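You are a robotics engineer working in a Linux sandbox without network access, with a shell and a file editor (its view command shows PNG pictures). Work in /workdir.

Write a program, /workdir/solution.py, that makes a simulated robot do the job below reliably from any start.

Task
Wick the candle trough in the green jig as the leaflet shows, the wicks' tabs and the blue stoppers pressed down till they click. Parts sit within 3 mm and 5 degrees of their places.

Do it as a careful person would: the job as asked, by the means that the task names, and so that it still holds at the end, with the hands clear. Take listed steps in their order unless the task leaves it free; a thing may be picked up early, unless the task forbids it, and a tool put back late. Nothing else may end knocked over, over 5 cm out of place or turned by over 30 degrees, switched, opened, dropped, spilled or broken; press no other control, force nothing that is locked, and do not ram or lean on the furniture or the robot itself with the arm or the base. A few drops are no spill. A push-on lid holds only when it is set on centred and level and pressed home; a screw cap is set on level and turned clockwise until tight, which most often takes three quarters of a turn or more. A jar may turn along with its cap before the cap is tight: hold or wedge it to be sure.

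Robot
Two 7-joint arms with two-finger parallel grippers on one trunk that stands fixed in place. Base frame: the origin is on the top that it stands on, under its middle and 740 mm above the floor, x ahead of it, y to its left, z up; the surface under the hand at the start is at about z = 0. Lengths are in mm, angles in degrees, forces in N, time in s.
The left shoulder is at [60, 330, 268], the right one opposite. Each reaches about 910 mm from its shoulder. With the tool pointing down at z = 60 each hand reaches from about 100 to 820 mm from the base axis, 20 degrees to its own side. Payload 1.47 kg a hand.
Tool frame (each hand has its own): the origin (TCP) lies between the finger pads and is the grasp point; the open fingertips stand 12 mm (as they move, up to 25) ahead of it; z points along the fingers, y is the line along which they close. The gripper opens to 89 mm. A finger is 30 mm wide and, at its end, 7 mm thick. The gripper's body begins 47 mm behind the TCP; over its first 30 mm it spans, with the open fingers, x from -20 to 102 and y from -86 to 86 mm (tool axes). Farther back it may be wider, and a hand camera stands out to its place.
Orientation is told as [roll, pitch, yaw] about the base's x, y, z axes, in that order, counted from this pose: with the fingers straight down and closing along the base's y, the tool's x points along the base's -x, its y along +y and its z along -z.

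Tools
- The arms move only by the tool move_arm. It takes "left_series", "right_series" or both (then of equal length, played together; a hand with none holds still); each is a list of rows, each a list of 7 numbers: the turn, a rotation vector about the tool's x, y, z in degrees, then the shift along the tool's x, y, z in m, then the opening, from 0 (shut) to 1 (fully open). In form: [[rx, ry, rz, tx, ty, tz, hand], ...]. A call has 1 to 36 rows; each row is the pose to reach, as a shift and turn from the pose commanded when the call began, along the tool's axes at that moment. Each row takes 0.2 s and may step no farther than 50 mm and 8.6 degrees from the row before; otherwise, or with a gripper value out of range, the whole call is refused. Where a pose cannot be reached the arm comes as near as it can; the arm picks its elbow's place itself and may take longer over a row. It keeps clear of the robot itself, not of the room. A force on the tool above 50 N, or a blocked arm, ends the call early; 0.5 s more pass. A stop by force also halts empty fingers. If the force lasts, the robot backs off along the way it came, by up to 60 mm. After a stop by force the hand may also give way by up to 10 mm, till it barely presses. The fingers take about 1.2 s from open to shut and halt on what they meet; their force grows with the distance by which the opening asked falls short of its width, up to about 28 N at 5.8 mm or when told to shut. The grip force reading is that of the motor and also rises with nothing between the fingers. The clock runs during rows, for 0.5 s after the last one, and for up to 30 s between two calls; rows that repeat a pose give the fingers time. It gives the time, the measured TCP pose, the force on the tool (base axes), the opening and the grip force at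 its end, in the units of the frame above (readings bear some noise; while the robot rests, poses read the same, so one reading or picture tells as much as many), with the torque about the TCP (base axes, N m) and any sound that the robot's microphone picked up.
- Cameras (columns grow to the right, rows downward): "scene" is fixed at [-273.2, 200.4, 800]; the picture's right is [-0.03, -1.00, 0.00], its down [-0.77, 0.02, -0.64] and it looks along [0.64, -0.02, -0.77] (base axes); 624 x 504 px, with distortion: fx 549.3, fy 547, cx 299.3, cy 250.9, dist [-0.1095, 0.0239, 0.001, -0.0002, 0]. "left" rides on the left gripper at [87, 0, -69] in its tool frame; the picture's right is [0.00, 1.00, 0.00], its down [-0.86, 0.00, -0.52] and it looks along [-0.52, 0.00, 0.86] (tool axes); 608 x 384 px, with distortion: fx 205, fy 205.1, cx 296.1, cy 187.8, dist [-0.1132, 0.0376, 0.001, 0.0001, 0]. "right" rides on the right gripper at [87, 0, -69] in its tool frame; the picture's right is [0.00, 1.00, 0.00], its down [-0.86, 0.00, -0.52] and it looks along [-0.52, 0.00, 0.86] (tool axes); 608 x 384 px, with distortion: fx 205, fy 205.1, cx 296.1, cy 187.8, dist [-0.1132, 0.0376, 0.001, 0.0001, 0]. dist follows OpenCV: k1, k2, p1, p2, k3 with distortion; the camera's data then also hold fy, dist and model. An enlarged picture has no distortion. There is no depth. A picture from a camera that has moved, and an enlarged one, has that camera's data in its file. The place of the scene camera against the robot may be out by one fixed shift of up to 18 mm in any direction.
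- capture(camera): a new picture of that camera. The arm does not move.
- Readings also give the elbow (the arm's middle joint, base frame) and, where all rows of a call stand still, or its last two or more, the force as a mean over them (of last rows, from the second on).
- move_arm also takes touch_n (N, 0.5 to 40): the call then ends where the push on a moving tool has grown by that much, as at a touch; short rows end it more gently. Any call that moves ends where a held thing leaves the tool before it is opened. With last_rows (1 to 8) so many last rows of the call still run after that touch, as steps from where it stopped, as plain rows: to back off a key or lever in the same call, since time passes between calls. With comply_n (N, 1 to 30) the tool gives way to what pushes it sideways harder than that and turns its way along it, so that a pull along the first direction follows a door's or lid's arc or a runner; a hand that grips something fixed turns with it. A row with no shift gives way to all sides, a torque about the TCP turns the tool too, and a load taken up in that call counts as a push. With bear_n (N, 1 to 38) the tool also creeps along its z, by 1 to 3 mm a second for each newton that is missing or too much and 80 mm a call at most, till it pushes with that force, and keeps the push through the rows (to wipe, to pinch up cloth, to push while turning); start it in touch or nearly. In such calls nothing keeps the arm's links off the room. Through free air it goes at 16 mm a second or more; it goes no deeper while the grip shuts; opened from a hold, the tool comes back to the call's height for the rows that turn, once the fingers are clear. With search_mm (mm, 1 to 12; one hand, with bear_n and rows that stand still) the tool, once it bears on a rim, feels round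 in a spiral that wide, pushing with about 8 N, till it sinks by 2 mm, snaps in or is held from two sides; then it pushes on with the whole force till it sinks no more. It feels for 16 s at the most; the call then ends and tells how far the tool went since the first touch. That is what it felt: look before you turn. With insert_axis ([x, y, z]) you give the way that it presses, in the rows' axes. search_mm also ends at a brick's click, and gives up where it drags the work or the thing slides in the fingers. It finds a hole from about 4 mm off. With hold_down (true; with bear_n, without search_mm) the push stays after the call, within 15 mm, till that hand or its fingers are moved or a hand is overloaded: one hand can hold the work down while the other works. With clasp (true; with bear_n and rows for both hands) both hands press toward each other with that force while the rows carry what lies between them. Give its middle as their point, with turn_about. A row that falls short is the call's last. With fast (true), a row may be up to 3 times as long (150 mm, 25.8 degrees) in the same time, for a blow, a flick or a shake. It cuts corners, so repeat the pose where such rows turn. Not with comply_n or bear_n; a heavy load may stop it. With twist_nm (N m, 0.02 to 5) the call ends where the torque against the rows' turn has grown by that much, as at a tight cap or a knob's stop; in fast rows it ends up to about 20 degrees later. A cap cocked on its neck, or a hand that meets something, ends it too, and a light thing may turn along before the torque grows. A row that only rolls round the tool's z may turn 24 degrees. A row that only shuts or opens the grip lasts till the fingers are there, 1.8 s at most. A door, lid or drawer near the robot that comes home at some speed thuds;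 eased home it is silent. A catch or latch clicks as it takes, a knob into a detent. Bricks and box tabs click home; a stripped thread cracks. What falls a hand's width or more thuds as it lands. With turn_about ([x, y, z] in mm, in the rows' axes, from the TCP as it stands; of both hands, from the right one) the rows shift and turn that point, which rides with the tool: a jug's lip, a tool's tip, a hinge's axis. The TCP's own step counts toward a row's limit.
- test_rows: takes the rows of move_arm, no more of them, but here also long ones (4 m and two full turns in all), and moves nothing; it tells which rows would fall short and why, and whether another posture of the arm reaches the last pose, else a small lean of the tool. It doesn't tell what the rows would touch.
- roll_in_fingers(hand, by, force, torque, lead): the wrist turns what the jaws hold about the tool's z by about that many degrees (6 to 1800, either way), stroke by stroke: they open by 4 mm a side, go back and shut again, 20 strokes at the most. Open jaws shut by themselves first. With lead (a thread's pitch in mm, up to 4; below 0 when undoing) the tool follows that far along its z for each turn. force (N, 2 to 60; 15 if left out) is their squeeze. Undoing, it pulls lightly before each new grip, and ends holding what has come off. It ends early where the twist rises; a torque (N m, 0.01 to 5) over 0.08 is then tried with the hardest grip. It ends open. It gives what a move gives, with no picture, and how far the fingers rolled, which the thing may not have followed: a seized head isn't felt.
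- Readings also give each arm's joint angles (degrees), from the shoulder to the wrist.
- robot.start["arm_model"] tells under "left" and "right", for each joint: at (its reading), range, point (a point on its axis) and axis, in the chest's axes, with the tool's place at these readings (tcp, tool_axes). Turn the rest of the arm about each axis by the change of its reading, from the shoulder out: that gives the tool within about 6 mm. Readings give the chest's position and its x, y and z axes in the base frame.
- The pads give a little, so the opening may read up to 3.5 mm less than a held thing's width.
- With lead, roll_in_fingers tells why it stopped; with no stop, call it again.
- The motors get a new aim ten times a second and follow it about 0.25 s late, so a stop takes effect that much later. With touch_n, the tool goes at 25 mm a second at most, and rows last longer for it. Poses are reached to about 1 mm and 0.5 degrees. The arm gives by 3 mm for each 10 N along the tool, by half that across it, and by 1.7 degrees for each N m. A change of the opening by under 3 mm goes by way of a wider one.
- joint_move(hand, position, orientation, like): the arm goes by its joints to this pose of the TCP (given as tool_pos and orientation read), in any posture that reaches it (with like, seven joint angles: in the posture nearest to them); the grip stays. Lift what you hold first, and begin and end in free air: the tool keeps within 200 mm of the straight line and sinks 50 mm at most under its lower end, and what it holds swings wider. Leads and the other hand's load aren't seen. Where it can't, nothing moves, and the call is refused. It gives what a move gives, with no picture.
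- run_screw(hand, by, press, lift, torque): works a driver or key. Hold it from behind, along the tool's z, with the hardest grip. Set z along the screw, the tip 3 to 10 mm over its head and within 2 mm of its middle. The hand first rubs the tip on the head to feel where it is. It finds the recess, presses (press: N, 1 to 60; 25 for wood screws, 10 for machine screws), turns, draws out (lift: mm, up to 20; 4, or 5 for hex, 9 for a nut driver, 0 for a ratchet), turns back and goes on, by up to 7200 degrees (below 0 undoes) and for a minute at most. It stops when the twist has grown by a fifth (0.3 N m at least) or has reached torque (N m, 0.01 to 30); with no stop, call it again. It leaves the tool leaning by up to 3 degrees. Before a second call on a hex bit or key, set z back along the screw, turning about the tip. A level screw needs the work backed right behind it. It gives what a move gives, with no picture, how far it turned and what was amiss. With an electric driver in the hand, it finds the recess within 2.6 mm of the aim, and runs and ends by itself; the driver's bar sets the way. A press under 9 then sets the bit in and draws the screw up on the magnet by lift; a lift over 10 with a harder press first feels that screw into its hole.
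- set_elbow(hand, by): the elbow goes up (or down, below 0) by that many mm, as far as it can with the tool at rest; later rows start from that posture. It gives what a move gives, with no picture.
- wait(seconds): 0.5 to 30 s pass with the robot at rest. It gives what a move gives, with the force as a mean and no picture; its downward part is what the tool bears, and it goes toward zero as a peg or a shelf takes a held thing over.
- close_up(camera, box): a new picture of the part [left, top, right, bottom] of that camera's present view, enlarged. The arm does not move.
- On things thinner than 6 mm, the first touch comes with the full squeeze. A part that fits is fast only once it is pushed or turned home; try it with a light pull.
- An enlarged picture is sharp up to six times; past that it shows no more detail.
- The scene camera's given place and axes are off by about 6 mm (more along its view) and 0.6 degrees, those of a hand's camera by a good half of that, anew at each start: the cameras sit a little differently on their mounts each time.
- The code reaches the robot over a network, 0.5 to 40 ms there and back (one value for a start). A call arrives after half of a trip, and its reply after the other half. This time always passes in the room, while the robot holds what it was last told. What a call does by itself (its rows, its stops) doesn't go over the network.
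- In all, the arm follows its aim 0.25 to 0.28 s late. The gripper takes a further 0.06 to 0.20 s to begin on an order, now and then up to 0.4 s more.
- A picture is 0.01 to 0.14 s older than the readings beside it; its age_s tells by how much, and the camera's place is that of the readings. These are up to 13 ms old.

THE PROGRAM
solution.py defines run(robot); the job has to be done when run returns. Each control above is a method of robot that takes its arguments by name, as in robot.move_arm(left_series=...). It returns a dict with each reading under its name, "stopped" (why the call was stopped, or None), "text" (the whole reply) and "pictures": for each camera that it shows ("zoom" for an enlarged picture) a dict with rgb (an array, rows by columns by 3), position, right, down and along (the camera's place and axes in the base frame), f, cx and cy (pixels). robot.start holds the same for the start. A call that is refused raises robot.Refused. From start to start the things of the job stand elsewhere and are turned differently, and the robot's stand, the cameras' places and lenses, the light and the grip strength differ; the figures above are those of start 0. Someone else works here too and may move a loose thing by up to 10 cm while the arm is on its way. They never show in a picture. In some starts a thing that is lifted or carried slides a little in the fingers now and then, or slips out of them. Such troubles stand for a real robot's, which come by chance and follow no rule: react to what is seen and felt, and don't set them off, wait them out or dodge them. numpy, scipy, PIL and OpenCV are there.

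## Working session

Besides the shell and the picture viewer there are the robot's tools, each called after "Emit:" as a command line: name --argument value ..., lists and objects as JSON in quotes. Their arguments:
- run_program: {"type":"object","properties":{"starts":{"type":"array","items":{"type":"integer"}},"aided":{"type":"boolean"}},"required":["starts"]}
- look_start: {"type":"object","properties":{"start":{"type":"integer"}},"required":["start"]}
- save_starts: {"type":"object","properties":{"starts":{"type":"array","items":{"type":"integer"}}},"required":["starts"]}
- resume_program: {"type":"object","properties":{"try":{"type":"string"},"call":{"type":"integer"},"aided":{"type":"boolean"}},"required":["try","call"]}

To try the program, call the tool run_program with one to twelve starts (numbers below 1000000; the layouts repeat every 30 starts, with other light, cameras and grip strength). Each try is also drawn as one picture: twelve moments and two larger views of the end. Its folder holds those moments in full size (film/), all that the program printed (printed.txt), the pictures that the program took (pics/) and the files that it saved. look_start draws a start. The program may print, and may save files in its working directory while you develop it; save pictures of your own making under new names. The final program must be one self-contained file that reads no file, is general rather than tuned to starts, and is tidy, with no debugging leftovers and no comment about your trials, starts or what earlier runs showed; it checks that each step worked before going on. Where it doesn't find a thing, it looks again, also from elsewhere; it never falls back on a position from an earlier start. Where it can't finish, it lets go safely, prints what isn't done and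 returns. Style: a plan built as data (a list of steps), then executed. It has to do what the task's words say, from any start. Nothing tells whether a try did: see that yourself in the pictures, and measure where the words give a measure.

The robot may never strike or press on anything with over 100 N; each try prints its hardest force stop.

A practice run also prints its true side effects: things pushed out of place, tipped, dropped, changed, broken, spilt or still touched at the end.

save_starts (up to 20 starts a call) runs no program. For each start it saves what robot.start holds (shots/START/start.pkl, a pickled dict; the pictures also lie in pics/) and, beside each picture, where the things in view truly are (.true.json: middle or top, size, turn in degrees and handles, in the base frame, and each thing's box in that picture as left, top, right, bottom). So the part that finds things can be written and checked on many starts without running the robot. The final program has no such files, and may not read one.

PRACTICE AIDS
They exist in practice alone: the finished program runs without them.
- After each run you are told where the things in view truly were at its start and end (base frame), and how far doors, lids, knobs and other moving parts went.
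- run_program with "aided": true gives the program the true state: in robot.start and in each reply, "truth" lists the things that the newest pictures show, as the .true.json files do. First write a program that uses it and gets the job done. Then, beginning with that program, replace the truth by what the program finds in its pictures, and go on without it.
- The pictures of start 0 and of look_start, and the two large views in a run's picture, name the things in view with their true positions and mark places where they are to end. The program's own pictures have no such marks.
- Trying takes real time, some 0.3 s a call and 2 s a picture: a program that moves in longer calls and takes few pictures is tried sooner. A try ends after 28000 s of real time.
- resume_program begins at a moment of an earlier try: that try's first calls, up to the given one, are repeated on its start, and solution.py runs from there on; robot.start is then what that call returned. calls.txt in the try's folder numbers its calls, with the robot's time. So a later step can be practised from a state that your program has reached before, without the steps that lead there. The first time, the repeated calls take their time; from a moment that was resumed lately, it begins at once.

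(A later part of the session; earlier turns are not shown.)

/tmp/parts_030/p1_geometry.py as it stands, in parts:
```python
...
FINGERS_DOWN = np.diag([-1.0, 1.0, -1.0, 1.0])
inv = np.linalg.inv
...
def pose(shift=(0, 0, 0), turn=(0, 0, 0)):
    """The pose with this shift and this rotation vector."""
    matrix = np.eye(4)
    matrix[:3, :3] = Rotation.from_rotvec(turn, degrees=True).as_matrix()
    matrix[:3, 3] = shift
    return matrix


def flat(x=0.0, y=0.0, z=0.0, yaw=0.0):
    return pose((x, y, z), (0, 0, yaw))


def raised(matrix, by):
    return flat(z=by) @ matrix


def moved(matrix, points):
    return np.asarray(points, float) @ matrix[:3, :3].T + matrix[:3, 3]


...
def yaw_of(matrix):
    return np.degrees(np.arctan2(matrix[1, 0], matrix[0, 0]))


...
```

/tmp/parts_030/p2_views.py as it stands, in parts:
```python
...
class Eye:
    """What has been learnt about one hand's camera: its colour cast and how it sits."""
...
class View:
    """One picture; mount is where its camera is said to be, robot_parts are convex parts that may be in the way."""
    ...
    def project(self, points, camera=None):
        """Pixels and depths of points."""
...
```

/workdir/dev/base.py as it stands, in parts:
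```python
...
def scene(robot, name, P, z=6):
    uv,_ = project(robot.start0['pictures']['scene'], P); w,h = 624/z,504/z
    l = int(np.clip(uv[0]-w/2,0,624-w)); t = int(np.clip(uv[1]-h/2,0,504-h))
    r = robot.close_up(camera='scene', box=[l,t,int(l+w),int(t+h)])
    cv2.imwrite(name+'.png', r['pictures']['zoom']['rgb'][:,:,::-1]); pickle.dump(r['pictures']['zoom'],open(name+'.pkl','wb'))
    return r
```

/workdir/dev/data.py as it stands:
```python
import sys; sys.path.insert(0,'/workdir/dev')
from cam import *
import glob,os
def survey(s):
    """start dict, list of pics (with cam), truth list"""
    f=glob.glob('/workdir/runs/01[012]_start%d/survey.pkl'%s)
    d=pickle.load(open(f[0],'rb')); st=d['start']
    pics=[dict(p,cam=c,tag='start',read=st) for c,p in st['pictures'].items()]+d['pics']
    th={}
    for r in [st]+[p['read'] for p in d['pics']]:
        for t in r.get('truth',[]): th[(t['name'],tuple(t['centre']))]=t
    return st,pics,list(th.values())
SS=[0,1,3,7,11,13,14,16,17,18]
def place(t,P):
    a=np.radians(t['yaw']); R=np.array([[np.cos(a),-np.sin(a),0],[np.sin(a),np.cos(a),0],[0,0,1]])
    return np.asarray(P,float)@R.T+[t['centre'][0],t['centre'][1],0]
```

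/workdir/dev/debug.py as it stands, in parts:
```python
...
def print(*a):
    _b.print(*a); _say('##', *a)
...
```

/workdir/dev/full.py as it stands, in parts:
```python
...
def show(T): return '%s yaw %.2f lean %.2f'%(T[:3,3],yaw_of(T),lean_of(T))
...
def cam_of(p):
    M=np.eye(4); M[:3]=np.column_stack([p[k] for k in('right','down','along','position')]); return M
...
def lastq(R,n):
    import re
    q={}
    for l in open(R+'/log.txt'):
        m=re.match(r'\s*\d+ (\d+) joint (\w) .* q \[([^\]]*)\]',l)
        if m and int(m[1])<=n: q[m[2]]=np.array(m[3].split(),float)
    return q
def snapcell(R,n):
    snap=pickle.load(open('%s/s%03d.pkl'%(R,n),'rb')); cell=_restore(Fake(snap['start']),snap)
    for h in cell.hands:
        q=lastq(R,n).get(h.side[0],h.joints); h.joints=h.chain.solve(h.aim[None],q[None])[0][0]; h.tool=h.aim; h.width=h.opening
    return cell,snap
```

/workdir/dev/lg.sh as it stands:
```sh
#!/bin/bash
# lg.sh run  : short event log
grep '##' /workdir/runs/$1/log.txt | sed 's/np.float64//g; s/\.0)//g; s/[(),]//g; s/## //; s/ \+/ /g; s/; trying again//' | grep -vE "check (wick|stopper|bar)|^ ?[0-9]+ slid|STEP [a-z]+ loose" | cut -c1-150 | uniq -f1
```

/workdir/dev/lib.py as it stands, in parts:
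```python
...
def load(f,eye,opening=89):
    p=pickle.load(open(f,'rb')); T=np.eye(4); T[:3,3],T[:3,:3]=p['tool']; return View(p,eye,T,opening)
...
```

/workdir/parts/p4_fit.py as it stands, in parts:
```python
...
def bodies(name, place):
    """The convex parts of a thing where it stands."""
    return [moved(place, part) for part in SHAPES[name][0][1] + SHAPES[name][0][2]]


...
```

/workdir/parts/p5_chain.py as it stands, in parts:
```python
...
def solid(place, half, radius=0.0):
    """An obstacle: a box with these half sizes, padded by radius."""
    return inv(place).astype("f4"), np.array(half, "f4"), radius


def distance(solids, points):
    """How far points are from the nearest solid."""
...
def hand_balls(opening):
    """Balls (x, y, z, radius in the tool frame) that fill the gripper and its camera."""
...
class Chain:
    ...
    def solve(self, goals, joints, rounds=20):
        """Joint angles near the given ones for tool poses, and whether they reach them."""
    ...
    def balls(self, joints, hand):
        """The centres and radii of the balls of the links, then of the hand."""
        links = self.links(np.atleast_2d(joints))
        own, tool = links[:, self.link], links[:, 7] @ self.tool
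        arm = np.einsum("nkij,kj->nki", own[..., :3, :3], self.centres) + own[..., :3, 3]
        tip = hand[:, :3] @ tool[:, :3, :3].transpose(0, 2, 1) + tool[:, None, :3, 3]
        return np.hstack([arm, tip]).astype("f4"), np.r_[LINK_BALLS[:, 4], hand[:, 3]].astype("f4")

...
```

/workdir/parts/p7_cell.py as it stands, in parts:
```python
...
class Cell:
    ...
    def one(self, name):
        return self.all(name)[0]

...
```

```bash
cd /workdir && for s in 8 11 7 19; do echo "== 031 $s"; dev/lg.sh 031_start$s | grep -vE "check trough" | head -36 | cut -c1-120; done
```

```text
== 031 8
 178 the wick is not where it was
 196 look_round h150 [205.37 -32.75 0. ] 110 4
 216 DROPPED wick
 230 look_round h179 [206. -23.33 0. ] 110 4
 246 look_round h191 [205.5 -23.79 10. ] 65.0 4
 248 stray wick True loose [205.54 -23.93 59.61] lean 0 truth [206.0 -24.0 59.0]
 265 the wick is not where it was
 285 look_round h217 [205.42 -24.29 0. ] 110 4
 302 look_round h230 [204.92 -24.79 10. ] 65.0 4
 304 stray wick True loose [205.6 -23.9 59.58] lean 0 truth [206.0 -24.0 59.0]
 501 DROPPED stopper
 516 look_round h405 [ 96.7 156.1 0. ] 110 4
 528 look_round h418 [ 85.72 162.47 10. ] 26.0 4
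 536 stray stopper True fallen [ 86.96 161.56 22.37] lean 90 truth [87.0 162.0 21.0]
 595 STEP stopper fallen 'right' 7 0 -7 2 lean 0
 658 POP at call 501
 671 POP at call 511
 675 POP at call 513
 702 POP at call 537
 771 POP at call 599
 795 POP at call 621
 807 POP at call 632
 818 POP at call 645
 836 POP at call 659
 847 a wick's tab does not stay in its ring
 889 The trough is wicked.
 889 real time 889
== 031 11
 164 the wick left the fingers
 187 look_round h132 [207.4 -80.33 0. ] 110 4
 206 look_round h145 [206.36 -80.83 10. ] 65.0 4
 208 stray wick True loose [206.41 -81.17 56.52] lean 0 truth [206.0 -81.0 51.0]
 228 DROPPED wick
 243 look_round h175 [197.82 -81.92 0. ] 110 4
 260 look_round h188 [250.01 -67.92 10. ] 65.0 4
 263 stray wick True fallen [250.1 -68.01 15.21] lean 90 truth [250.0 -68.0 15.0]
 270 the wick is not where it was
 287 look_round h207 [236.59 -46.8 0. ] 110 4
 359 STEP wick fallen 'right' -9 0 -5 10 lean 0
 371 the wick left the fingers
 387 look_round h289 [207.39 -78.71 0. ] 110 4
 405 look_round h302 [271. -59.63 10. ] 65.0 4
 408 stray wick True fallen [270.9 -59.64 12.86] lean 104 truth [271.0 -60.0 12.0]
 412 STEP wick fallen 'right' -8 -0 -7 5 lean 0
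 427 the fingers did not close on the wick
 441 look_round h328 [229.78 -74.24 0. ] 110 4
 473 look_round h341 [285.09 -82.59 10. ] 65.0 4
 478 stray wick True fallen [285.33 -82.85 6.58] lean 95 truth [286.0 -83.0 5.0]
 481 STEP wick fallen 'right' -8 -0 -6 5 lean 0
 492 the wick left the fingers
 507 look_round h366 [ 254.94 -117.33 0. ] 110 4
 527 look_round h379 [287.16 -82.97 10. ] 65.0 4
 531 stray wick True fallen [287.43 -82.81 6.73] lean 95 truth [288.0 -83.0 5.0]
 536 STEP wick fallen 'left' -8 -0 -6 5 lean 0
 784 DROPPED stopper
 799 look_round h582 [168.2 135.35 0. ] 110 4
 813 look_round h594 [166.77 120.74 10. ] 26.0 4
 835 stray stopper True fallen [167.04 122.09 22.06] lean 90 truth [167.0 122.0 21.0]
 838 STEP stopper fallen 'right' -7 0 -7 2 lean 0
 886 The trough is wicked.
 886 real time 886
== 031 7
 120 DROPPED wick
 167 look_round h105 [ 12.42 -151.76 0. ] 110 4
 187 look_round h120 [ 56.62 -191.24 10. ] 65.0 4
 188 stray wick True fallen [ 55.95 -190.52 15.61] lean 91 truth [56.0 -191.0 15.0]
 279 STEP wick fallen 'left' -10 0 3 7 lean 90
 325 look_round h214 [ -60. -200. 0.] 110 4
 387 look_round h229 [ -37.9 -162.03 10. ] 65.0 4
 389 stray wick True fallen [ -37.4 -161.58 5.89] lean 95 truth [-37.0 -161.0 5.0]
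 392 STEP wick fallen 'left' -10 -0 1 4 lean 90
 493 no free way for the arm
 559 look_round h265 [ -59.26 -200.72 0. ] 110 4
 664 look_round h281 [ -37.9 -161.99 10. ] 65.0 4
 667 stray wick True fallen [ -37.3 -161.64 5.64] lean 95 truth [-37.0 -161.0 5.0]
 671 STEP wick fallen 'left' -10 -0 1 3 lean 90
 792 no free way for the arm
 851 look_round h315 [ -58.8 -200.98 0. ] 110 4
 919 look_round h331 [ -38.1 -162.63 10. ] 65.0 4
 922 stray wick True fallen [ -37.34 -162.05 6.07] lean 95 truth [-37.0 -162.0 5.0]
 926 STEP wick fallen 'left' -10 0 1 5 lean 90
1010 no free way for the arm
1054 look_round h365 [ -58.54 -201.57 0. ] 110 4
1095 look_round h381 [ -37.57 -162.19 10. ] 65.0 4
1098 stray wick True fallen [ -36.99 -161.8 5.87] lean 95 truth [-37.0 -162.0 5.0]
1101 STEP wick fallen 'left' -9 0 3 5 lean 90
1176 no free way for the arm
1222 look_round h415 [ -57.96 -201.42 0. ] 110 4
1262 look_round h431 [ -37.52 -163.84 10. ] 65.0 4
1264 stray wick True fallen [ -36.83 -162.89 5.8 ] lean 95 truth [-37.0 -163.0 5.0]
1267 STEP wick fallen 'left' -10 0 1 6 lean 90
1339 no free way for the arm
1402 look_round h466 [ -57.13 -202.85 0. ] 110 4
1448 look_round h481 [ -37.79 -163.68 10. ] 65.0 4
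1449 stray wick True fallen [ -36.87 -163.41 6.01] lean 95 truth [-37.0 -163.0 5.0]
1452 STEP wick fallen 'left' -10 -0 1 7 lean 90
1467 the wick left the fingers
1486 look_round h508 [ -57.29 -202.96 0. ] 110 4
== 031 19
 154 DROPPED wick
 172 look_round h120 [177.18 -27.74 0. ] 110 4
 190 look_round h133 [153.03 23.46 10. ] 65.0 4
 192 stray wick True fallen [154.68 19.75 11.82] lean 101 truth [155.0 20.0 10.0]
 266 STEP wick fallen 'right' -8 0 -6 7 lean 0
 439 DROPPED stopper
 471 look_round h346 [63.6 64.88 0. ] 110 4
 487 look_round h360 [51.79 66.2 10. ] 26.0 4
 520 stray stopper True fallen [52.88 66.41 22.12] lean 91 truth [53.0 66.0 21.0]
 658 STEP stopper fallen 'right' 0 -10 0 1 lean 90
 668 the right hand can't get there
 684 STEP stopper fallen 'right' -2 -10 1 1 lean 90
 693 the right hand can't get there
 710 STEP stopper fallen 'right' 3 -10 -0 0 lean 90
 719 the right hand can't get there
 739 STEP stopper fallen 'right' -5 -9 1 1 lean 90
 781 look_round h486 [ 200. -140. 0.] 110 4
 793 look_round h499 [ 197.96 -141.9 10. ] 26.0 4
 823 stray stopper True fallen [ 199.17 -141.92 7.71] lean 89 truth [199.0 -142.0 7.0]
 827 STEP stopper fallen 'left' -7 0 -7 2 lean 0
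 874 The trough is wicked.
 874 real time 874
```

```bash
cd /workdir && awk '$1>=595 && $1<=890' runs/031_start8/log.txt | grep -E "heard|##|fit|STOP" | sed 's/np.float64//g; s/ \+/ /g' | cut -c1-150 | head -50
```

```text
 595 ## STEP stopper fallen ('right', (7.0), (0.0), (-7.0), (2.0)) lean 0
 606 fit083 stopper q0.98 [-0.53 0.39 0. ] y155.0 l89.6 d [-0.53 0.39 0. ] 
 624 fit084 stopper q0.99 [10.55 0.1 0.71] y-0.1 l0.1 d [ 0.64 0.1 -0.15] 
 624 fit085 tip q0.00 [288.71 163.62 107. ] y165.3 l0.0 d [0. 0. 0.] 
 658 ## POP at call 501
 658 501 move_ r t678 [288.9, 163.9, 104.2] [ 0 0 16] F [-0.4, 1.0, 3.4] w 8.4 n2 heard: snap, pop
 671 ## POP at call 511
 671 511 move_ r t695 [288.9, 162.5, 131.2] [ 0 0 16] F [0.0, 0.2, 1.4] w 0.0 n1 heard: pop
 672 512 move_ r t696 [289.0, 163.0, 131.4] [ 0 0 16] F [1.0, 0.2, 2.7] w 0.0 n1 heard: snap
 675 ## POP at call 513
 675 513 move_ r t700 [288.7, 163.6, 163.8] [ 0 0 16] F [0.5, -0.8, -0.4] w 0.0 n18 heard: pop
 682 522 move_ r t709 [288.5, 163.0, 131.6] [ 0 0 16] F [-1.2, -1.0, 1.8] w 0.0 n1 heard: snap
 702 ## POP at call 537
 702 537 move_ r t730 [289.1, 163.6, 164.5] [ 0 0 16] F [0.3, -0.6, 0.6] w 0.0 n19 heard: pop
 710 548 move_ r t740 [288.6, 164.4, 131.3] [ 0 0 15] F [1.3, 0.2, 3.6] w 0.0 n1 heard: snap
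 771 ## POP at call 599
 771 599 move_ r t812 [365.6, 244.0, 103.7] [ 0 0 16] F [-3.1, -4.3, 13.1] w 8.4 n2 heard: pop
 784 610 move_ r t829 [365.9, 241.2, 131.4] [ 0 0 16] F [-1.2, 0.2, 2.3] w 0.0 n1 heard: snap
 795 ## POP at call 621
 795 621 move_ r t843 [366.1, 241.6, 131.4] [ 0 0 16] F [-0.2, 0.3, 0.8] w 0.0 n1 heard: pop
 796 622 move_ r t844 [366.2, 241.8, 131.5] [ 0 0 16] F [0.0, 0.7, 2.1] w 0.0 n1 heard: snap
 807 ## POP at call 632
 807 632 move_ r t857 [366.1, 241.9, 131.2] [ 0 0 16] F [0.1, -0.3, 1.2] w 0.0 n1 heard: pop
 808 634 move_ r t858 [366.2, 242.0, 131.1] [ 0 0 16] F [-0.6, 0.2, 3.2] w 0.0 n1 heard: snap
 818 ## POP at call 645
 818 645 move_ r t872 [366.3, 241.1, 131.6] [ 0 0 16] F [-0.4, 0.3, 0.2] w 0.0 n1 heard: pop
 819 646 move_ r t873 [366.2, 241.4, 131.6] [ 0 0 16] F [0.3, 0.4, 3.0] w 0.0 n1 heard: snap
 836 ## POP at call 659
 836 659 move_ r t892 [367.1, 241.9, 164.4] [ 0 0 16] F [1.4, 0.7, -0.7] w 0.0 n18 heard: pop
 844 670 move_ r t904 [365.9, 241.2, 131.6] [ 0 0 16] F [-0.4, 0.4, 2.7] w 0.0 n1 heard: snap
 847 ## a wick's tab does not stay in its ring; trying again
 875 702 move_ r t948 [289.4, 163.8, 131.4] [ 0 0 16] F [0.2, -0.8, 3.0] w 0.2 n1 heard: snap
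 885 fit086 trough q0.98 [327.89 204.59 10.5 ] y-134.9 l2.7 d [ 0.49 1.87 -1.5 ] 
 885 ## check trough [-1.68 -0.97 -1.5 ] q0.98
 886 fit087 bar q0.99 [327.17 203.1 58.92] y44.8 l0.6 d [-0.22 0.23 0.92] 
 886 ## check bar [0. 0.32 0.92] q0.99
 887 fit088 tip q0.95 [366.14 242.28 107.01] y-164.7 l0.0 d [0.06 0.46 0.01] 
 887 ## check wick [-0.18 -0.43 0.01] q0.95
 887 fit089 tip q0.40 [328.13 203.36 107. ] y-164.7 l0.0 d [ 0.73 0.64 -0. ] 
 887 ## check wick [-0.88 -0.42 -0. ] q0.40
 888 fit090 tip q0.75 [289.12 163.15 107.08] y-134.7 l0.0 d [ 0.41 -0.47 0.08] 
 888 ## check wick [0.05 0.62 0.08] q0.75
 888 fit091 stopper q0.88 [366.56 241.94 66.11] y-164.7 l0.0 d [ 0.5 -0.67 0.11] 
 888 ## check stopper [-0.31 0.78 0.11] q0.88
 889 fit092 stopper q0.90 [288.73 164.24 65.97] y165.3 l0.1 d [ 0.01 0.61 -0.03] 
 889 ## check stopper [ 0.14 -0.6 -0.03] q0.90
 889 fit093 stopper q0.83 [327.5 203.03 66.22] y45.3 l0.2 d [-0.45 -0.24 0.22] 
 889 ## check stopper [-0.49 0.15 0.22] q0.83
 889 ## The trough is wicked.
 889 ## real time 889
```

```bash
cd /workdir && awk '$1>=355 && $1<=495' runs/031_start11/log.txt | grep -vE " joint " | sed 's/np.float64//g; s/ \+/ /g' | cut -c1-150 | head -44; python - <<'EOF'
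import pickle,glob
last=None
for f in sorted(glob.glob('/workdir/runs/031_start11/[sh][0-9]*.pkl'),key=lambda f:f[-7:]):
    d=pickle.load(open(f,'rb')); L=[(t['centre'],t['yaw']) for t in d['truth'] if t['name']=='leaflet']
    if L and L!=last: print(f[-8:],L); last=L
EOF
```

```text
 355 261 move_ r t355 [327.1, 203.1, 107.6] [ 0 0 -15] F [0.9, -0.8, 1.9] w 2.1 n2 heard: snap
 355 262 move_ r t356 [326.6, 203.8, 106.6] [ 0 0 -15] F [-0.7, 0.8, -0.7] w 16.1 n1 
 357 263 move_ r t358 [326.7, 203.2, 218.5] [ 0 0 -15] F [-0.3, 0.0, -0.7] w 16.1 n9 
 359 ## STEP wick fallen ('right', (-9.0), (0.0), (-5.0), (10.0)) lean 0
 362 264 move_ r t362 [326.6, 203.1, 218.1] [ 0 0 -15] F [-0.2, 0.7, -0.7] w 24.0 n1 
 366 fit039 wick q0.94 [0.22 0.11 0. ] y-165.0 l90.3 d [0.22 0.11 0. ] 
 367 270 move_ r t369 [284.6, -57.7, 62.2] [ 0 30 15] F [0.9, -0.4, 0.0] w 24.0 n8 
 368 271 move_ r t372 [284.6, -58.5, 37.9] [ 0 30 15] F [0.7, -0.1, 0.4] w 24.0 n13 touch 5 
 369 272 move_ r t373 [284.6, -58.4, 37.9] [ 0 30 15] F [0.4, -0.1, 0.4] w 2.5 n1 
 371 273 move_ r t376 [285.5, -58.0, 137.7] [ 0 30 15] F [-0.1, 0.0, 0.5] w 0.0 n8 STOP stopped in row 8 (right hand): the held 
 371 ## the wick left the fingers; trying again
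 372 274 move_ r t377 [285.4, -58.0, 137.6] [ 0 30 15] F [0.2, -0.4, -0.3] w 20.0 n1 
 373 275 move_ r t378 [284.8, -58.9, 169.8] [ 0 30 15] F [-0.1, -0.4, 0.8] w 20.0 n6 
 387 ## look_round h289 [207.39 -78.71 0. ] 110 4
 388 fit040 wick holder q0.73 [206.86 -80.8 0. ] y48.1 l0.0 d [ 0.41 -0.93 0. ] 
 405 ## look_round h302 [271. -59.63 10. ] 65.0 4
 407 fit041 wick q0.97 [ 1.01 -0.41 -45.66] y0.0 l1.3 d [ 1.01 -0.41 -0.66] 
 408 fit042 wick q0.76 [ -1.12 0.24 -45.65] y-0.0 l1.3 d [-1.12 0.24 -0.65] 
 408 ## stray wick True fallen [270.9 -59.64 12.86] lean 104 truth [271.0, -60.0, 12.0]
 412 ## STEP wick fallen ('right', (-8.0), (-0.0), (-7.0), (5.0)) lean 0
 416 303 move_ r t420 [271.1, -58.4, 151.4] [ 0 -12 145] F [0.5, 0.6, 0.3] w 23.9 n1 
 422 fit043 wick q0.97 [-0.04 -0.18 0. ] y-160.5 l104.2 d [-0.04 -0.18 0. ] 
 423 309 move_ r t430 [272.4, -59.0, 63.8] [ 0 55 19] F [-0.4, -0.4, 0.6] w 23.9 n8 the right forearm leant on something, up to 4 N
 425 310 move_ r t434 [272.5, -59.1, 40.8] [ 0 55 19] F [0.3, -0.7, 1.8] w 23.9 n13 touch 5 STOP stopped in row 13 (right hand): the forc the right fo
 426 311 move_ r t434 [272.5, -59.1, 40.8] [ 0 55 19] F [-0.5, 1.3, 1.0] w 23.9 n1 
 427 312 move_ r t436 [273.3, -58.7, 41.7] [ 0 55 19] F [-0.1, -0.9, 0.9] w 0.2 n1 STOP stopped in row 1 (right hand): the held 
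 427 ## the fingers did not close on the wick; trying again
 428 313 move_ r t437 [273.3, -58.7, 41.6] [ 0 55 19] F [-0.1, 0.2, -0.1] w 19.6 n1 
 429 314 move_ r t439 [272.9, -59.2, 171.0] [ 0 55 19] F [-0.7, -1.0, 0.1] w 19.6 n9 
 441 ## look_round h328 [229.78 -74.24 0. ] 110 4
 441 fit044 wick holder q0.72 [206.59 -81.15 0. ] y48.1 l0.0 d [-0.27 -0.35 -0. ] 
 473 ## look_round h341 [285.09 -82.59 10. ] 65.0 4
 477 fit045 wick q0.97 [ 0.59 -0.34 -44.96] y-0.0 l0.2 d [ 0.59 -0.34 0.04] 
 478 fit046 wick q0.78 [ 0.66 0.14 -46.26] y0.0 l0.1 d [ 0.66 0.14 -1.26] 
 478 ## stray wick True fallen [285.33 -82.85 6.58] lean 95 truth [286.0, -83.0, 5.0]
 481 ## STEP wick fallen ('right', (-8.0), (-0.0), (-6.0), (5.0)) lean 0
 484 342 move_ r t480 [284.9, -80.9, 151.5] [ 0 -12 149] F [-0.2, 0.5, 0.2] w 24.0 n1 
 488 fit047 wick q0.94 [ 0.48 -0.12 0. ] y-131.2 l95.2 d [ 0.48 -0.12 0. ] 
 489 348 move_ r t487 [283.1, -85.1, 53.9] [ 0 45 49] F [0.7, 0.0, 0.5] w 24.0 n8 
 490 349 move_ r t490 [283.4, -84.4, 30.4] [ 0 45 49] F [0.5, 0.6, -0.9] w 24.0 n13 touch 5 
 491 350 move_ r t492 [283.4, -84.5, 30.3] [ 0 45 49] F [-0.2, -0.1, 0.6] w 2.3 n1 
 492 351 move_ r t494 [282.8, -85.5, 127.8] [ 0 45 49] F [-0.1, 0.1, 0.8] w 0.0 n8 STOP stopped in row 8 (right hand): the held 
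 492 ## the wick left the fingers; trying again
 493 352 move_ r t495 [282.8, -85.5, 127.7] [ 0 45 49] F [1.5, 0.7, 0.0] w 19.9 n1 
s070.pkl [([593.0, 56.0, 133.0], -137.0)]
s312.pkl [([599.0, 46.0, 133.0], -134.0)]
```

```bash
cd /workdir && awk '$2>=484 && $2<=560 && $3~/move_|joint/' runs/031_start8/log.txt | sed 's/ \+/ /g; s/move_ r//; s/\[ 0 0 1[56]\]//' | cut -d' ' -f3- | cut -c1-110 | head -75; grep -h -o "heard:.*" runs/03*/log.txt | sort | uniq -c
```

```text
484  t657 [311.5, 157.5, 125.0] [ 0 45 -14] F [0.0, 0.1, -1.0] w 14.1 n1 
485  t658 [311.6, 157.8, 123.7] [ 0 45 -14] F [0.2, -0.7, 0.4] w 14.1 n1 
486  t659 [311.8, 158.0, 122.5] [ 0 45 -14] F [0.0, 0.9, 0.2] w 14.1 n1 
487  t660 [311.7, 158.7, 122.3] [ 0 45 -14] F [-0.6, -0.4, -0.9] w 23.8 n1 
488  t661 [311.5, 157.8, 140.4] [ 0 45 -14] F [0.2, 0.3, 0.0] w 23.8 n5 
489  t662 [311.5, 157.8, 140.3] [ 0 45 -14] F [-0.6, 0.1, 0.1] w 8.4 n1 
490 joint r t664 [294.3, 165.9, 180.9] [ 6 34 5] F [0.0, 0.4, -0.5] w 8.4 q [ 39 32 18 85 21 82 -133] dq 1 
491 joint r t665 [288.5, 163.6, 165.1]  F [-0.7, -0.1, 0.1] w 8.4 q [ 66 18 -1 105 0 58 -131] dq 3 
493  t671 [288.6, 163.8, 111.9]  F [0.3, -0.1, -0.2] w 8.4 n27 touch 4 
494  t672 [288.7, 163.7, 110.8]  F [-0.6, 0.0, -0.1] w 8.4 n2 
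495  t673 [288.6, 163.8, 109.5]  F [0.3, -1.1, 0.2] w 8.4 n2 
496  t674 [288.6, 163.8, 108.5]  F [0.1, -0.3, -0.3] w 8.4 n2 
497  t675 [288.7, 162.5, 106.3]  F [0.1, -1.1, -1.3] w 8.4 n2 
498  t676 [288.8, 163.9, 105.6]  F [-0.1, -0.9, -0.4] w 8.4 n2 
499  t676 [288.9, 163.8, 105.6]  F [-0.9, -0.2, 0.3] w 8.4 n2 
500  t677 [289.2, 164.2, 105.0]  F [0.6, 0.0, 1.9] w 8.4 n2 
501  t678 [288.9, 163.9, 104.2]  F [-0.4, 1.0, 3.4] w 8.4 n2 heard: snap, pop
502  t685 [288.7, 164.6, 165.5]  F [-0.2, -0.4, 0.6] w 8.4 n31 
503  t686 [288.7, 164.6, 165.3]  F [0.1, -0.3, -0.3] w 0.0 n1 
504 joint r t687 [288.7, 163.7, 165.3]  F [0.3, -0.5, -0.3] w 0.0 q [ 64 18 1 105 0 57 -130] dq 5 
506  t691 [288.5, 162.8, 135.3]  F [-0.4, -0.5, 0.1] w 0.0 n15 touch 4 
507  t691 [288.7, 163.2, 134.3]  F [0.0, 0.3, 0.0] w 0.0 n1 
508  t692 [288.9, 163.4, 134.4]  F [-0.7, -0.3, 1.2] w 0.0 n1 
509  t693 [288.8, 163.1, 133.4]  F [-0.2, 0.4, -0.8] w 0.0 n1 
510  t694 [288.7, 163.1, 132.2]  F [0.1, -0.1, -0.5] w 0.0 n1 
511  t695 [288.9, 162.5, 131.2]  F [0.0, 0.2, 1.4] w 0.0 n1 heard: pop
512  t696 [289.0, 163.0, 131.4]  F [1.0, 0.2, 2.7] w 0.0 n1 heard: snap
513  t700 [288.7, 163.6, 163.8]  F [0.5, -0.8, -0.4] w 0.0 n18 heard: pop
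514  t701 [288.6, 163.5, 163.5]  F [-0.2, -0.9, 0.8] w 0.0 n1 
515 joint r t702 [288.6, 163.5, 163.5]  F [-0.6, 0.3, 0.9] w 0.0 q [ 63 18 2 105 -1 57 -130] dq 6 
517  t705 [288.0, 163.1, 135.1]  F [0.5, 0.6, -0.2] w 0.0 n15 touch 4 
518  t706 [288.2, 163.1, 133.7]  F [0.2, -0.2, -0.9] w 0.0 n1 
519  t707 [289.3, 162.9, 132.6]  F [0.1, 0.0, -0.2] w 0.0 n1 
520  t708 [288.1, 162.9, 132.7]  F [-0.2, -0.5, 0.5] w 0.0 n1 
521  t708 [288.4, 162.9, 131.8]  F [0.1, -0.5, -0.1] w 0.0 n1 
522  t709 [288.5, 163.0, 131.6]  F [-1.2, -1.0, 1.8] w 0.0 n1 heard: snap
523  t713 [288.6, 162.8, 163.5]  F [0.4, -0.8, 0.1] w 0.0 n17 
524  t714 [288.5, 162.8, 163.2]  F [0.1, 0.9, -0.5] w 0.0 n1 
525 joint r t715 [288.5, 163.9, 164.2]  F [-0.1, -0.3, -1.0] w 0.0 q [ 65 18 0 105 0 57 -130] dq 4 
527  t719 [288.4, 163.2, 135.0]  F [0.3, 0.4, -0.5] w 0.0 n15 touch 4 
528  t720 [288.4, 163.2, 134.9]  F [-0.2, 0.3, 0.0] w 0.0 n1 
529  t720 [288.4, 163.2, 134.9]  F [0.1, -0.2, 0.4] w 0.0 n1 
530  t721 [288.4, 163.4, 133.5]  F [0.1, 0.1, 0.2] w 0.0 n1 
531  t722 [288.4, 163.2, 132.4]  F [0.0, 0.3, -0.1] w 0.0 n1 
532  t723 [288.5, 163.5, 131.7]  F [0.0, -0.2, 0.4] w 0.0 n1 
533  t724 [288.5, 163.6, 131.6]  F [0.2, 0.0, 2.0] w 0.0 n1 
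534  t724 [288.5, 163.6, 131.5]  F [0.0, -0.2, 2.1] w 0.0 n1 
535  t725 [288.6, 163.7, 131.4]  F [-0.8, -0.3, 3.6] w 0.0 n1 
536  t726 [288.6, 163.9, 131.3]  F [-1.8, -2.1, 5.6] w 0.0 n1 
537  t730 [289.1, 163.6, 164.5]  F [0.3, -0.6, 0.6] w 0.0 n19 heard: pop
538  t731 [289.1, 163.4, 164.2]  F [-0.7, -0.2, 0.2] w 0.0 n1 
539 joint r t732 [289.1, 163.4, 164.2]  F [-0.2, 0.0, 0.6] w 0.0 q [ 64 18 1 105 0 57 -130] dq 5 
541  t735 [289.0, 163.8, 135.4]  F [-0.2, -0.9, -1.1] w 0.0 n15 touch 4 
542  t736 [288.8, 163.8, 134.4]  F [0.8, 0.2, -0.1] w 0.0 n1 
543  t737 [288.8, 163.9, 134.5]  F [-0.1, -0.6, -0.1] w 0.0 n1 
544  t738 [288.6, 163.6, 133.3]  F [-0.2, -0.5, 0.6] w 0.0 n1 
545  t738 [288.7, 163.5, 132.1]  F [0.2, 0.0, 0.5] w 0.0 n1 
546  t739 [288.8, 163.5, 132.2]  F [-0.2, 0.3, -0.1] w 0.0 n1 
547  t740 [288.9, 163.6, 131.4]  F [-0.7, -0.6, 0.1] w 0.0 n1 
548  t740 [288.6, 164.4, 131.3]  F [1.3, 0.2, 3.6] w 0.0 n1 heard: snap
549  t744 [288.1, 164.1, 165.1]  F [0.6, 1.1, 0.6] w 0.0 n18 
550  t746 [288.2, 164.1, 165.3]  F [0.2, 0.1, 0.2] w 7.8 n1 
551 joint r t747 [328.4, 203.7, 165.6]  F [-0.7, 0.0, 0.0] w 7.8 q [ 64 28 -1 90 1 62 -133] dq 0 
553  t753 [328.8, 203.0, 113.3]  F [-0.2, -0.5, -0.4] w 7.8 n28 touch 4 
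554  t754 [329.1, 203.2, 111.1]  F [-0.4, -0.1, 1.1] w 7.8 n2 
555  t755 [327.8, 203.6, 109.9]  F [0.1, -0.6, -0.8] w 7.8 n2 
556  t756 [328.2, 203.5, 107.8]  F [0.2, 0.6, -0.3] w 7.8 n2 
557  t757 [328.0, 203.8, 107.0]  F [-0.4, 0.5, 0.3] w 7.8 n2 
558  t758 [327.8, 203.7, 105.9]  F [-0.5, 0.7, 0.0] w 7.8 n2 
559  t759 [327.9, 203.5, 104.7]  F [0.2, -0.7, 0.3] w 7.8 n2 
560  t760 [328.0, 203.9, 104.0]  F [-0.2, 0.3, 1.2] w 7.8 n2 
     28 heard: pop
      3 heard: pop, snap
    154 heard: snap
      1 heard: snap, pop
      1 heard: snap, pop, pop
      4 heard: thud
```

```bash
cd /workdir && awk '$2>=670 && $2<=704 && $3~/move_/' runs/031_start8/log.txt | sed 's/ \+/ /g; s/move_ r//; s/\[ 0 0 1[56]\]//' | cut -d' ' -f3- | cut -c1-90 | head -75;  grep -B3 -A12 "snap, pop, pop" runs/03*/log.txt | sed 's/ \+/ /g' | cut -c1-140
```

```text
670  t904 [365.9, 241.2, 131.6]  F [-0.4, 0.4, 2.7] w 0.0 n1 heard: snap
671  t908 [366.4, 241.8, 163.9]  F [-0.1, -0.4, 0.0] w 0.0 n18 
672  t909 [366.4, 241.8, 163.8]  F [0.0, 0.3, 0.1] w 20.1 n1 
673  t910 [366.3, 241.8, 169.0]  F [-0.4, -0.6, -0.4] w 20.1 n3 
674  t911 [366.4, 241.9, 169.1]  F [0.3, -0.3, 0.7] w 8.0 n1 
677  t918 [289.1, 163.9, 111.8]  F [-0.5, -0.5, 0.4] w 8.0 n27 touch 4 
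678  t919 [289.0, 163.9, 110.2]  F [-0.2, 0.5, -0.6] w 8.0 n2 
679  t920 [289.0, 164.0, 110.3]  F [0.0, -0.2, 1.1] w 8.0 n2 
680  t921 [289.1, 163.6, 108.9]  F [0.3, -0.6, 0.3] w 8.0 n2 
681  t922 [288.9, 163.5, 107.7]  F [-0.4, -0.2, 0.0] w 8.0 n2 
682  t923 [288.8, 163.5, 105.8]  F [-0.2, -0.1, 0.3] w 8.0 n2 
683  t924 [287.7, 163.6, 104.8]  F [-0.2, 0.2, 0.2] w 8.0 n2 
684  t925 [289.0, 163.3, 104.1]  F [-0.9, -0.2, 0.0] w 8.0 n2 
685  t926 [289.0, 163.4, 104.0]  F [-1.0, -1.3, 3.9] w 8.0 n2 
686  t927 [288.8, 163.2, 103.9]  F [-0.8, -0.2, 5.7] w 8.0 n2 
687  t928 [288.8, 163.5, 103.9]  F [0.4, -2.4, 6.9] w 8.0 n2 
688  t929 [288.9, 163.5, 103.8]  F [-1.9, -2.1, 8.1] w 8.0 n2 
689  t930 [288.8, 163.5, 103.8]  F [-1.9, -3.3, 10.9] w 8.0 n2 
690  t931 [288.8, 164.1, 103.6]  F [-4.2, -6.0, 13.2] w 8.8 n2 
691  t937 [289.3, 164.0, 165.2]  F [0.3, -0.2, 0.1] w 8.1 n31 
692  t938 [289.3, 164.0, 165.2]  F [-0.7, 0.3, -0.3] w 0.2 n1 
695  t943 [289.4, 162.9, 135.2]  F [0.2, -0.2, -1.4] w 0.2 n15 touch 4 
696  t944 [288.3, 163.2, 133.8]  F [0.0, -0.4, 0.0] w 0.2 n1 
697  t945 [288.1, 164.1, 132.9]  F [-0.3, 0.7, -0.1] w 0.2 n1 
698  t945 [289.0, 163.3, 133.1]  F [-0.1, -0.6, 0.4] w 0.2 n1 
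699  t946 [289.1, 163.3, 132.0]  F [0.7, -0.1, -0.1] w 0.2 n1 
700  t947 [289.1, 163.3, 132.1]  F [1.0, 0.0, 0.6] w 0.2 n1 
701  t948 [289.1, 163.4, 131.5]  F [-0.7, 0.7, 1.3] w 0.2 n1 
702  t948 [289.4, 163.8, 131.4]  F [0.2, -0.8, 3.0] w 0.2 n1 heard: snap
703  t952 [288.7, 163.3, 164.7]  F [0.8, -0.7, 0.3] w 0.2 n18 
runs/031_start3/log.txt- 629 480 move_ r t658 [287.8, 163.4, 106.0] [ 0 0 -165] F [0.3, 1.3, -0.1] w 8.1 n2 
runs/031_start3/log.txt- 630 481 move_ r t659 [288.0, 163.7, 104.9] [ 0 0 -165] F [-0.7, -0.6, 1.2] w 8.1 n2 
runs/031_start3/log.txt- 631 ## POP at call 482
runs/031_start3/log.txt: 631 482 move_ r t660 [288.2, 163.8, 103.9] [ 0 0 -165] F [-2.0, -0.6, 4.2] w 8.1 n2 heard: snap, pop, pop
runs/031_start3/log.txt- 637 483 move_ r t666 [288.2, 162.9, 165.2] [ 0 0 -165] F [-0.9, -0.6, -0.2] w 8.1 n31 
runs/031_start3/log.txt- 637 484 move_ r t668 [288.3, 162.9, 165.4] [ 0 0 -165] F [-0.4, -0.6, 0.3] w 0.0 n1 
runs/031_start3/log.txt- 638 485 joint r t669 [288.3, 163.7, 164.2] [ 0 0 -165] F [0.2, 0.2, -0.8] w 0.0 q [ 61 18 4 105 -2 57 52] dq 1 
runs/031_start3/log.txt- 641 487 move_ r t672 [287.6, 163.6, 135.6] [ 0 0 -165] F [0.8, -0.8, 0.5] w 0.0 n15 touch 4 
runs/031_start3/log.txt- 642 488 move_ r t673 [287.4, 164.0, 134.1] [ 0 0 -165] F [-0.3, 0.2, -0.1] w 0.0 n1 
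runs/031_start3/log.txt- 642 489 move_ r t674 [287.5, 164.1, 134.3] [ 0 0 -165] F [-0.1, 0.6, -0.1] w 0.0 n1 
runs/031_start3/log.txt- 643 490 move_ r t674 [288.1, 165.3, 134.2] [ 0 0 -165] F [-0.4, 1.0, 0.7] w 0.0 n1 
runs/031_start3/log.txt- 644 491 move_ r t675 [288.5, 164.4, 132.9] [ 0 0 -165] F [-0.2, 1.0, -0.9] w 0.0 n1 
runs/031_start3/log.txt- 644 492 move_ r t676 [288.4, 164.5, 133.1] [ 0 0 -165] F [-0.6, -0.5, -0.2] w 0.0 n1 
runs/031_start3/log.txt- 646 493 move_ r t677 [288.4, 163.7, 131.7] [ 0 0 -165] F [1.1, -0.4, 1.5] w 0.0 n1 
runs/031_start3/log.txt- 647 494 move_ r t678 [288.2, 163.8, 131.5] [ 0 0 -165] F [1.0, -0.7, 3.9] w 0.0 n1 
runs/031_start3/log.txt- 648 495 move_ r t679 [288.3, 164.0, 131.4] [ 0 0 -165] F [-0.8, -1.0, 5.2] w 0.0 n1 
```

```bash
cd /workdir && grep -h -o "the [a-z]* [a-z]* leant on.*" runs/0[23]*/log.txt | sort | uniq -c; grep -c "leant" runs/0[23]*/log.txt | grep -v ":0"; awk '$2>=303 && $2<=309 && $3~/joint/' runs/031_start11/log.txt | cut -c1-200; cat > /tmp/s6.py <<'EOF'
exec(open('/workdir/dev/full.py').read())
R='runs/031_start11'
cell,snap=snapcell(R,275); h=cell.hands[1]; L=cell.one('leaflet'); print(show(L.place))
q=lastq(R,308)['r']
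T=pose((272.4,-59,63.8),Rotation.from_euler('xyz',(0,55,19),degrees=True).as_rotvec(degrees=True))@FINGERS_DOWN
for z in (91,45,0,-23):
    qq=h.chain.solve(raised(T,z)[None],q[None])[0]; c,r=h.chain.balls(qq,hand_balls(24))
    for name,P in (('est',L.place),('true',flat(593,56,0,-137) if L.place[:3,0]@flat(yaw=-137)[:3,0]>0 else flat(593,56,0,43))):
        face=P@pose((0,-96,0),(55,0,0)); S=[solid(face@flat(0,162,-75),(215,162,75),0)]
        g=distance(S,c[0])-r; k=g.argmin(); print(z,name,qq[0].round(),'gap %.0f'%g[k],k,moved(inv(P),c[0,k]),r[k])
for R in sorted(glob.glob('runs/031_*')):
    f=sorted(glob.glob(R+'/s*.pkl')); snap=pickle.load(open(f[1],'rb')); P=[t for t in snap['things'] if t['name']=='leaflet'][0]['place']
    T=[t for t in snap['start']['truth'] if t['name']=='leaflet'][0]; print(R[-7:],moved(inv(P),T['centre'])[:2],round((T['yaw']-yaw_of(P)+90)%180-90,1),end='; ')
EOF
python /tmp/s6.py
```

```text
      1 the right forearm leant on something, up to 4 N
      1 the right forearm leant on something, up to 6 N
runs/031_start11/log.txt:2
 418 304 joint r t423 [275.2, -68.1, 131.9] [-24 -17 -96] F [0.6, -0.8, -0.6] w 23.9 q [ 37   5   8 127   8  76 -39] dq 0   
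 420 305 joint r t426 [272.3, -58.7, 155.3] [ 0 55 20] F [0.1, -0.5, 0.3] w 23.9 q [  10   27   34  106    8  100 -154] dq 0   Traceback (most recent call last):
  File "/tmp/s6.py", line 3, in <module>
    cell,snap=snapcell(R,275); h=cell.hands[1]; L=cell.one('leaflet'); print(show(L.place))
              ~~~~~~~~^^^^^^^
  File "<string>", line 80, in snapcell
FileNotFoundError: [Errno 2] No such file or directory: 'runs/031_start11/s275.pkl'
```

```bash
cd /workdir && ls runs/031_start11/s*.pkl | tr '\n' ' '; sed -i 's/snapcell(R,275)/snapcell(R,273)/' /tmp/s6.py; python /tmp/s6.py
```

```text
runs/031_start11/s010.pkl runs/031_start11/s070.pkl runs/031_start11/s104.pkl runs/031_start11/s117.pkl runs/031_start11/s160.pkl runs/031_start11/s193.pkl runs/031_start11/s263.pkl runs/031_start11/s273.pkl runs/031_start11/s312.pkl runs/031_start11/s351.pkl runs/031_start11/s398.pkl runs/031_start11/s432.pkl runs/031_start11/s471.pkl runs/031_start11/s510.pkl runs/031_start11/s548.pkl runs/031_start11/s567.pkl [596.  64.   0.] yaw -136.00 lean 0.00
91 est [  10.   28.   34.  106.    8.  100. -154.] gap 78 30 [217.25 -89.23 183.98] 22.0
91 true [  10.   28.   34.  106.    8.  100. -154.] gap 77 29 [226.09 -95.89 172.51] 22.0
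45 est [  11.   32.   32.  108.    6.   94. -154.] gap 52 30 [217.25 -89.23 137.98] 22.0
45 true [  11.   32.   32.  108.    6.   94. -154.] gap 51 29 [226.09 -95.89 126.51] 22.0
0 est [  12.   38.   31.  108.    4.   89. -154.] gap 26 30 [217.25 -89.23  92.98] 22.0
0 true [  12.   38.   31.  108.    4.   89. -154.] gap 26 30 [211.12 -89.23  92.98] 22.0
-23 est [  13.   41.   30.  108.    3.   87. -154.] gap 13 30 [217.25 -89.23  69.98] 22.0
-23 true [  13.   41.   30.  108.    3.   87. -154.] gap 13 30 [211.12 -89.23  69.98] 22.0
_start0 [-1.41 -0.12] 2.0; start11 [7.72 3.67] -1.0; start12 [2.27 6.85] -0.0; start14 [-1.26  2.9 ] 1.0; start17 [ 3.  -0.1] 2.0; start19 [ 0. -0.] -1.0; _start2 [-1.62  1.18] -1.0; _start3 [-0.37 -1.37] -2.0; _start6 [-13.36   1.27] 2.0; _start7 [ 2.75 -1.56] -1.0; _start8 [ 6.91 -3.19] -2.0; _start9 [-6.13  5.14] 0.0; 
```

```bash
cd /workdir && cat > /tmp/s6.py <<'EOF'
exec(open('/workdir/dev/full.py').read())
R='runs/031_start11'
cell,snap=snapcell(R,273); h=cell.hands[1]
q=lastq(R,308)['r']; P=flat(593,56,0,-137)
T=pose((272.4,-59,63.8),Rotation.from_euler('xyz',(0,55,19),degrees=True).as_rotvec(degrees=True))@FINGERS_DOWN
qq=h.chain.solve(T[None],q[None])[0]; c,r=h.chain.balls(qq,hand_balls(24))
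face=P@pose((0,-96,0),(55,0,0)); S=[solid(face@flat(0,162,-75),(215,162,75),0)]
g=distance(S,c[0])-r
for k in np.argsort(g)[:12]: print(k,h.chain.link[k] if k<27 else 'hand','gap %.0f'%g[k],moved(inv(P),c[0,k]),r[k])
EOF
python /tmp/s6.py; grep -n -A3 -E "^ *30[5-9]" runs/031_start11/calls.txt | head -8 | cut -c1-200; ls runs/031_start11/pics | sed -n '75,110p' | tr '\n' ' '
```

```text
30 hand gap 26 [211.12 -89.23  92.98] 22.0
29 hand gap 26 [226.09 -95.89  81.51] 22.0
37 hand gap 26 [198.18 -65.95 156.72] 39.0
36 hand gap 26 [222.81 -79.11 137.22] 39.0
22 5 gap 28 [184.49  -5.37 251.48] 42.0
35 hand gap 33 [247.02 -81.13 121.16] 33.0
26 6 gap 35 [189.41 -79.56 158.48] 42.0
25 6 gap 37 [159.47 -66.23 181.43] 43.0
24 6 gap 38 [128.05 -52.24 205.52] 44.0
28 hand gap 44 [ 238.07 -101.23  121.16] 33.0
46 hand gap 47 [ 211.42 -104.69  137.22] 39.0
34 hand gap 47 [269.19 -87.72 105.1 ] 29.0
305:305 426.2 s joint_move
306:306 426.3 s test_rows
307:307 427.8 s wait
308:308 427.9 s close_up
309:309 430.1 s move_arm
310-310 433.5 s move_arm
311-311 434.2 s move_arm
312-312 435.7 s move_arm
194_left.json 194_left.png 197_zoom.json 197_zoom.png 201_zoom.json 201_zoom.png 205_zoom.json 205_zoom.png 208_zoom.json 208_zoom.png 213_zoom.json 213_zoom.png 216_zoom.json 216_zoom.png 219_zoom.json 219_zoom.png 225_zoom.json 225_zoom.png 229_left.json 229_left.png 232_left.json 232_left.png 237_left.json 237_left.png 240_left.json 240_left.png 249_right.json 249_right.png 255_zoom.json 255_zoom.png 258_right.json 258_right.png 261_right.json 261_right.png 264_right.json 264_right.png 
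```

```bash
cd /workdir && cp solution.py /tmp/solution_031.py && cat > solution.py <<'EOF'
def run(robot):
    s = robot.start
    print(s["right_joint angles"], s["right_tool_pos"], s["right_elbow"], s["text"][-300:])
    robot.capture(camera="scene")
EOF
```

```text
(no output)
```

Emit:
resume_program --try "runs/031_start11" --call 310 --aided true

```text
start 11: the program ran to its end; ended at 435 s after 1 calls; force stops 0; side effects: wk wick holder is still touched; picture: runs/032_start11/film.png
truly, at the start (base frame, mm): candle trough middle [537.0, 310.0, 23.0], turned -146.0 degrees; centring bar middle [353.0, 418.0, 16.0], turned -142.0 degrees; trough wick middle [237.0, -48.0, 51.0], turned -131.0 degrees; wick stopper middle [169.0, 131.0, 18.0], turned -99.0 degrees; trough wick middle [207.0, -81.0, 51.0], turned -131.0 degrees; wick stopper middle [160.0, 87.0, 18.0], turned -99.0 degrees; trough wick middle [177.0, -115.0, 51.0], turned -131.0 degrees; wick stopper middle [151.0, 43.0, 18.0], turned -99.0 degrees; leaflet middle [593.0, 56.0, 133.0], turned -137.0 degrees; bar rest middle [344.0, 428.0, 6.0], turned -142.0 degrees; wick holder middle [207.0, -81.0, 7.0], turned -131.0 degrees; stopper holder middle [160.0, 87.0, 7.0], turned -102.0 degrees
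truly, at the end (base frame, mm): candle trough middle [327.0, 202.0, 35.0], turned -135.0 degrees; centring bar middle [353.0, 418.0, 16.0], turned -142.0 degrees; trough wick middle [327.0, 202.0, 62.0], turned -134.0 degrees; wick stopper middle [169.0, 131.0, 18.0], turned -99.0 degrees; trough wick middle [282.0, -49.0, 12.0], turned -56.0 degrees; wick stopper middle [160.0, 87.0, 18.0], turned -99.0 degrees; trough wick middle [366.0, 241.0, 62.0], turned -75.0 degrees; wick stopper middle [151.0, 43.0, 18.0], turned -99.0 degrees; wick holder middle [207.0, -80.0, 7.0], turned -132.0 degrees; stopper holder middle [160.0, 87.0, 7.0], turned -102.0 degrees; leaflet middle [599.0, 45.0, 133.0], turned -134.0 degrees
[12.1, 41.3, 31.2, 107.9, 1.7, 86.9, -154.3] [272.6, -59.3, 40.6] [273.8, -256.8, 459.5] forearm leant on something, up to 9 N
chest position: [-0.1, -0.2, 267.8]
chest axes: [[1.0, 0.0, 0.0], [0.0, 1.0, 0.0], [0.0, 0.0, 1.0]]
stopped in row 13 (right hand): the force on the tool changed by as much as was asked; the commanded pose now lies on the row's line, as far along as the tool got
```

```bash
cd /workdir && ls runs/032_start11/pics runs/032_start11/film | head -30; cat > /tmp/s7.py <<'EOF'
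exec(open('/workdir/dev/full.py').read())
import json
f=sorted(glob.glob('runs/032_start11/pics/*scene.png'))[-1]; pic=json.load(open(f[:-3]+'json')); print(pic.keys())
rgb=cv2.imread(f)[:,:,::-1]; v=View(dict(pic,rgb=rgb),Eye(),cam_of(pic))
cell,snap=snapcell('runs/031_start11',273); h=cell.hands[1]
c,r=h.chain.balls(np.array([12.1, 41.3, 31.2, 107.9, 1.7, 86.9, -154.3]),hand_balls(24))
im=cv2.resize(np.ascontiguousarray(rgb[:,:,::-1]),None,fx=2,fy=2,interpolation=cv2.INTER_CUBIC)
px,d=v.project(c[0])
for p,dd,rr in list(zip(px,d,r))[13:27]: cv2.circle(im,tuple((p*2).astype(int).tolist()),int(2*rr*v.focal[0]/dd),(0,255,0),1)
P=flat(599,45,0,-134)
for p in v.project(np.vstack(bodies('leaflet',P)))[0]: cv2.circle(im,tuple((p*2).astype(int).tolist()),4,(0,0,255),-1)
cv2.imwrite('v/a.png',im[:800,400:])
EOF
python /tmp/s7.py
```

```text
runs/032_start11/film:
00_0s.png
01_26s.png
02_51s.png
03_78s.png
04_102s.png
05_128s.png
06_153s.png
07_193s.png
08_242s.png
09_302s.png
10_373s.png
11_435s.png

runs/032_start11/pics:
353_scene.json
353_scene.png
dict_keys(['position', 'right', 'down', 'along', 'f', 'cx', 'cy', 'fy', 'dist', 'model', 'age_s'])
```

View /workdir/v/a.png

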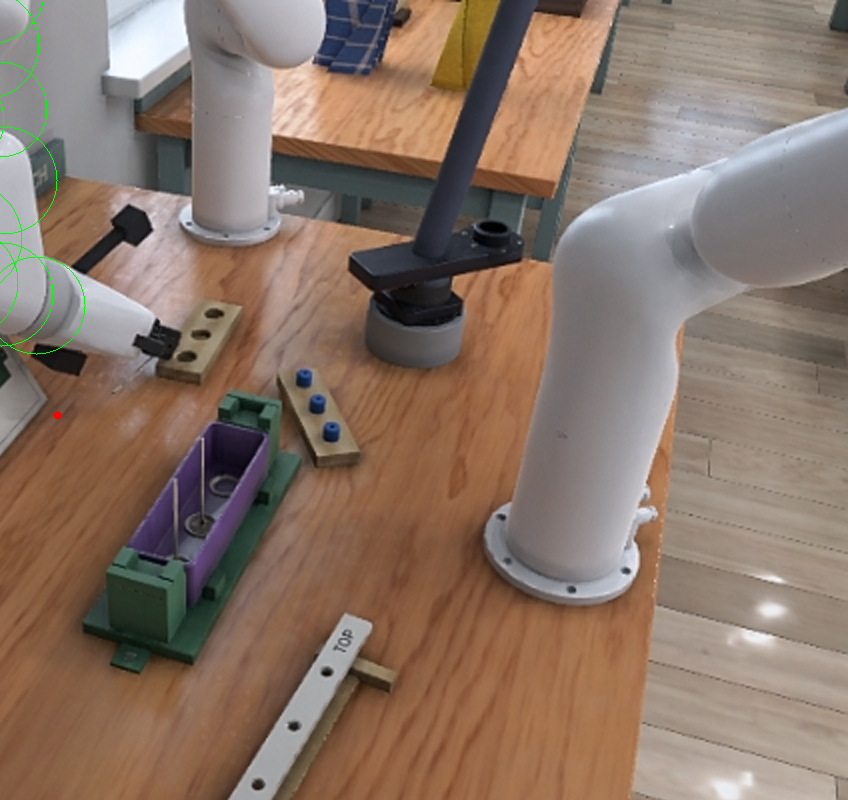

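```bash
cd /workdir && sed -i 's/im\[:800,400:\]/cv2.resize(im[60:520,100:620],None,fx=1.7,fy=1.7)/' /tmp/s7.py && python /tmp/s7.py >/dev/null
```

```text
(no output)
```

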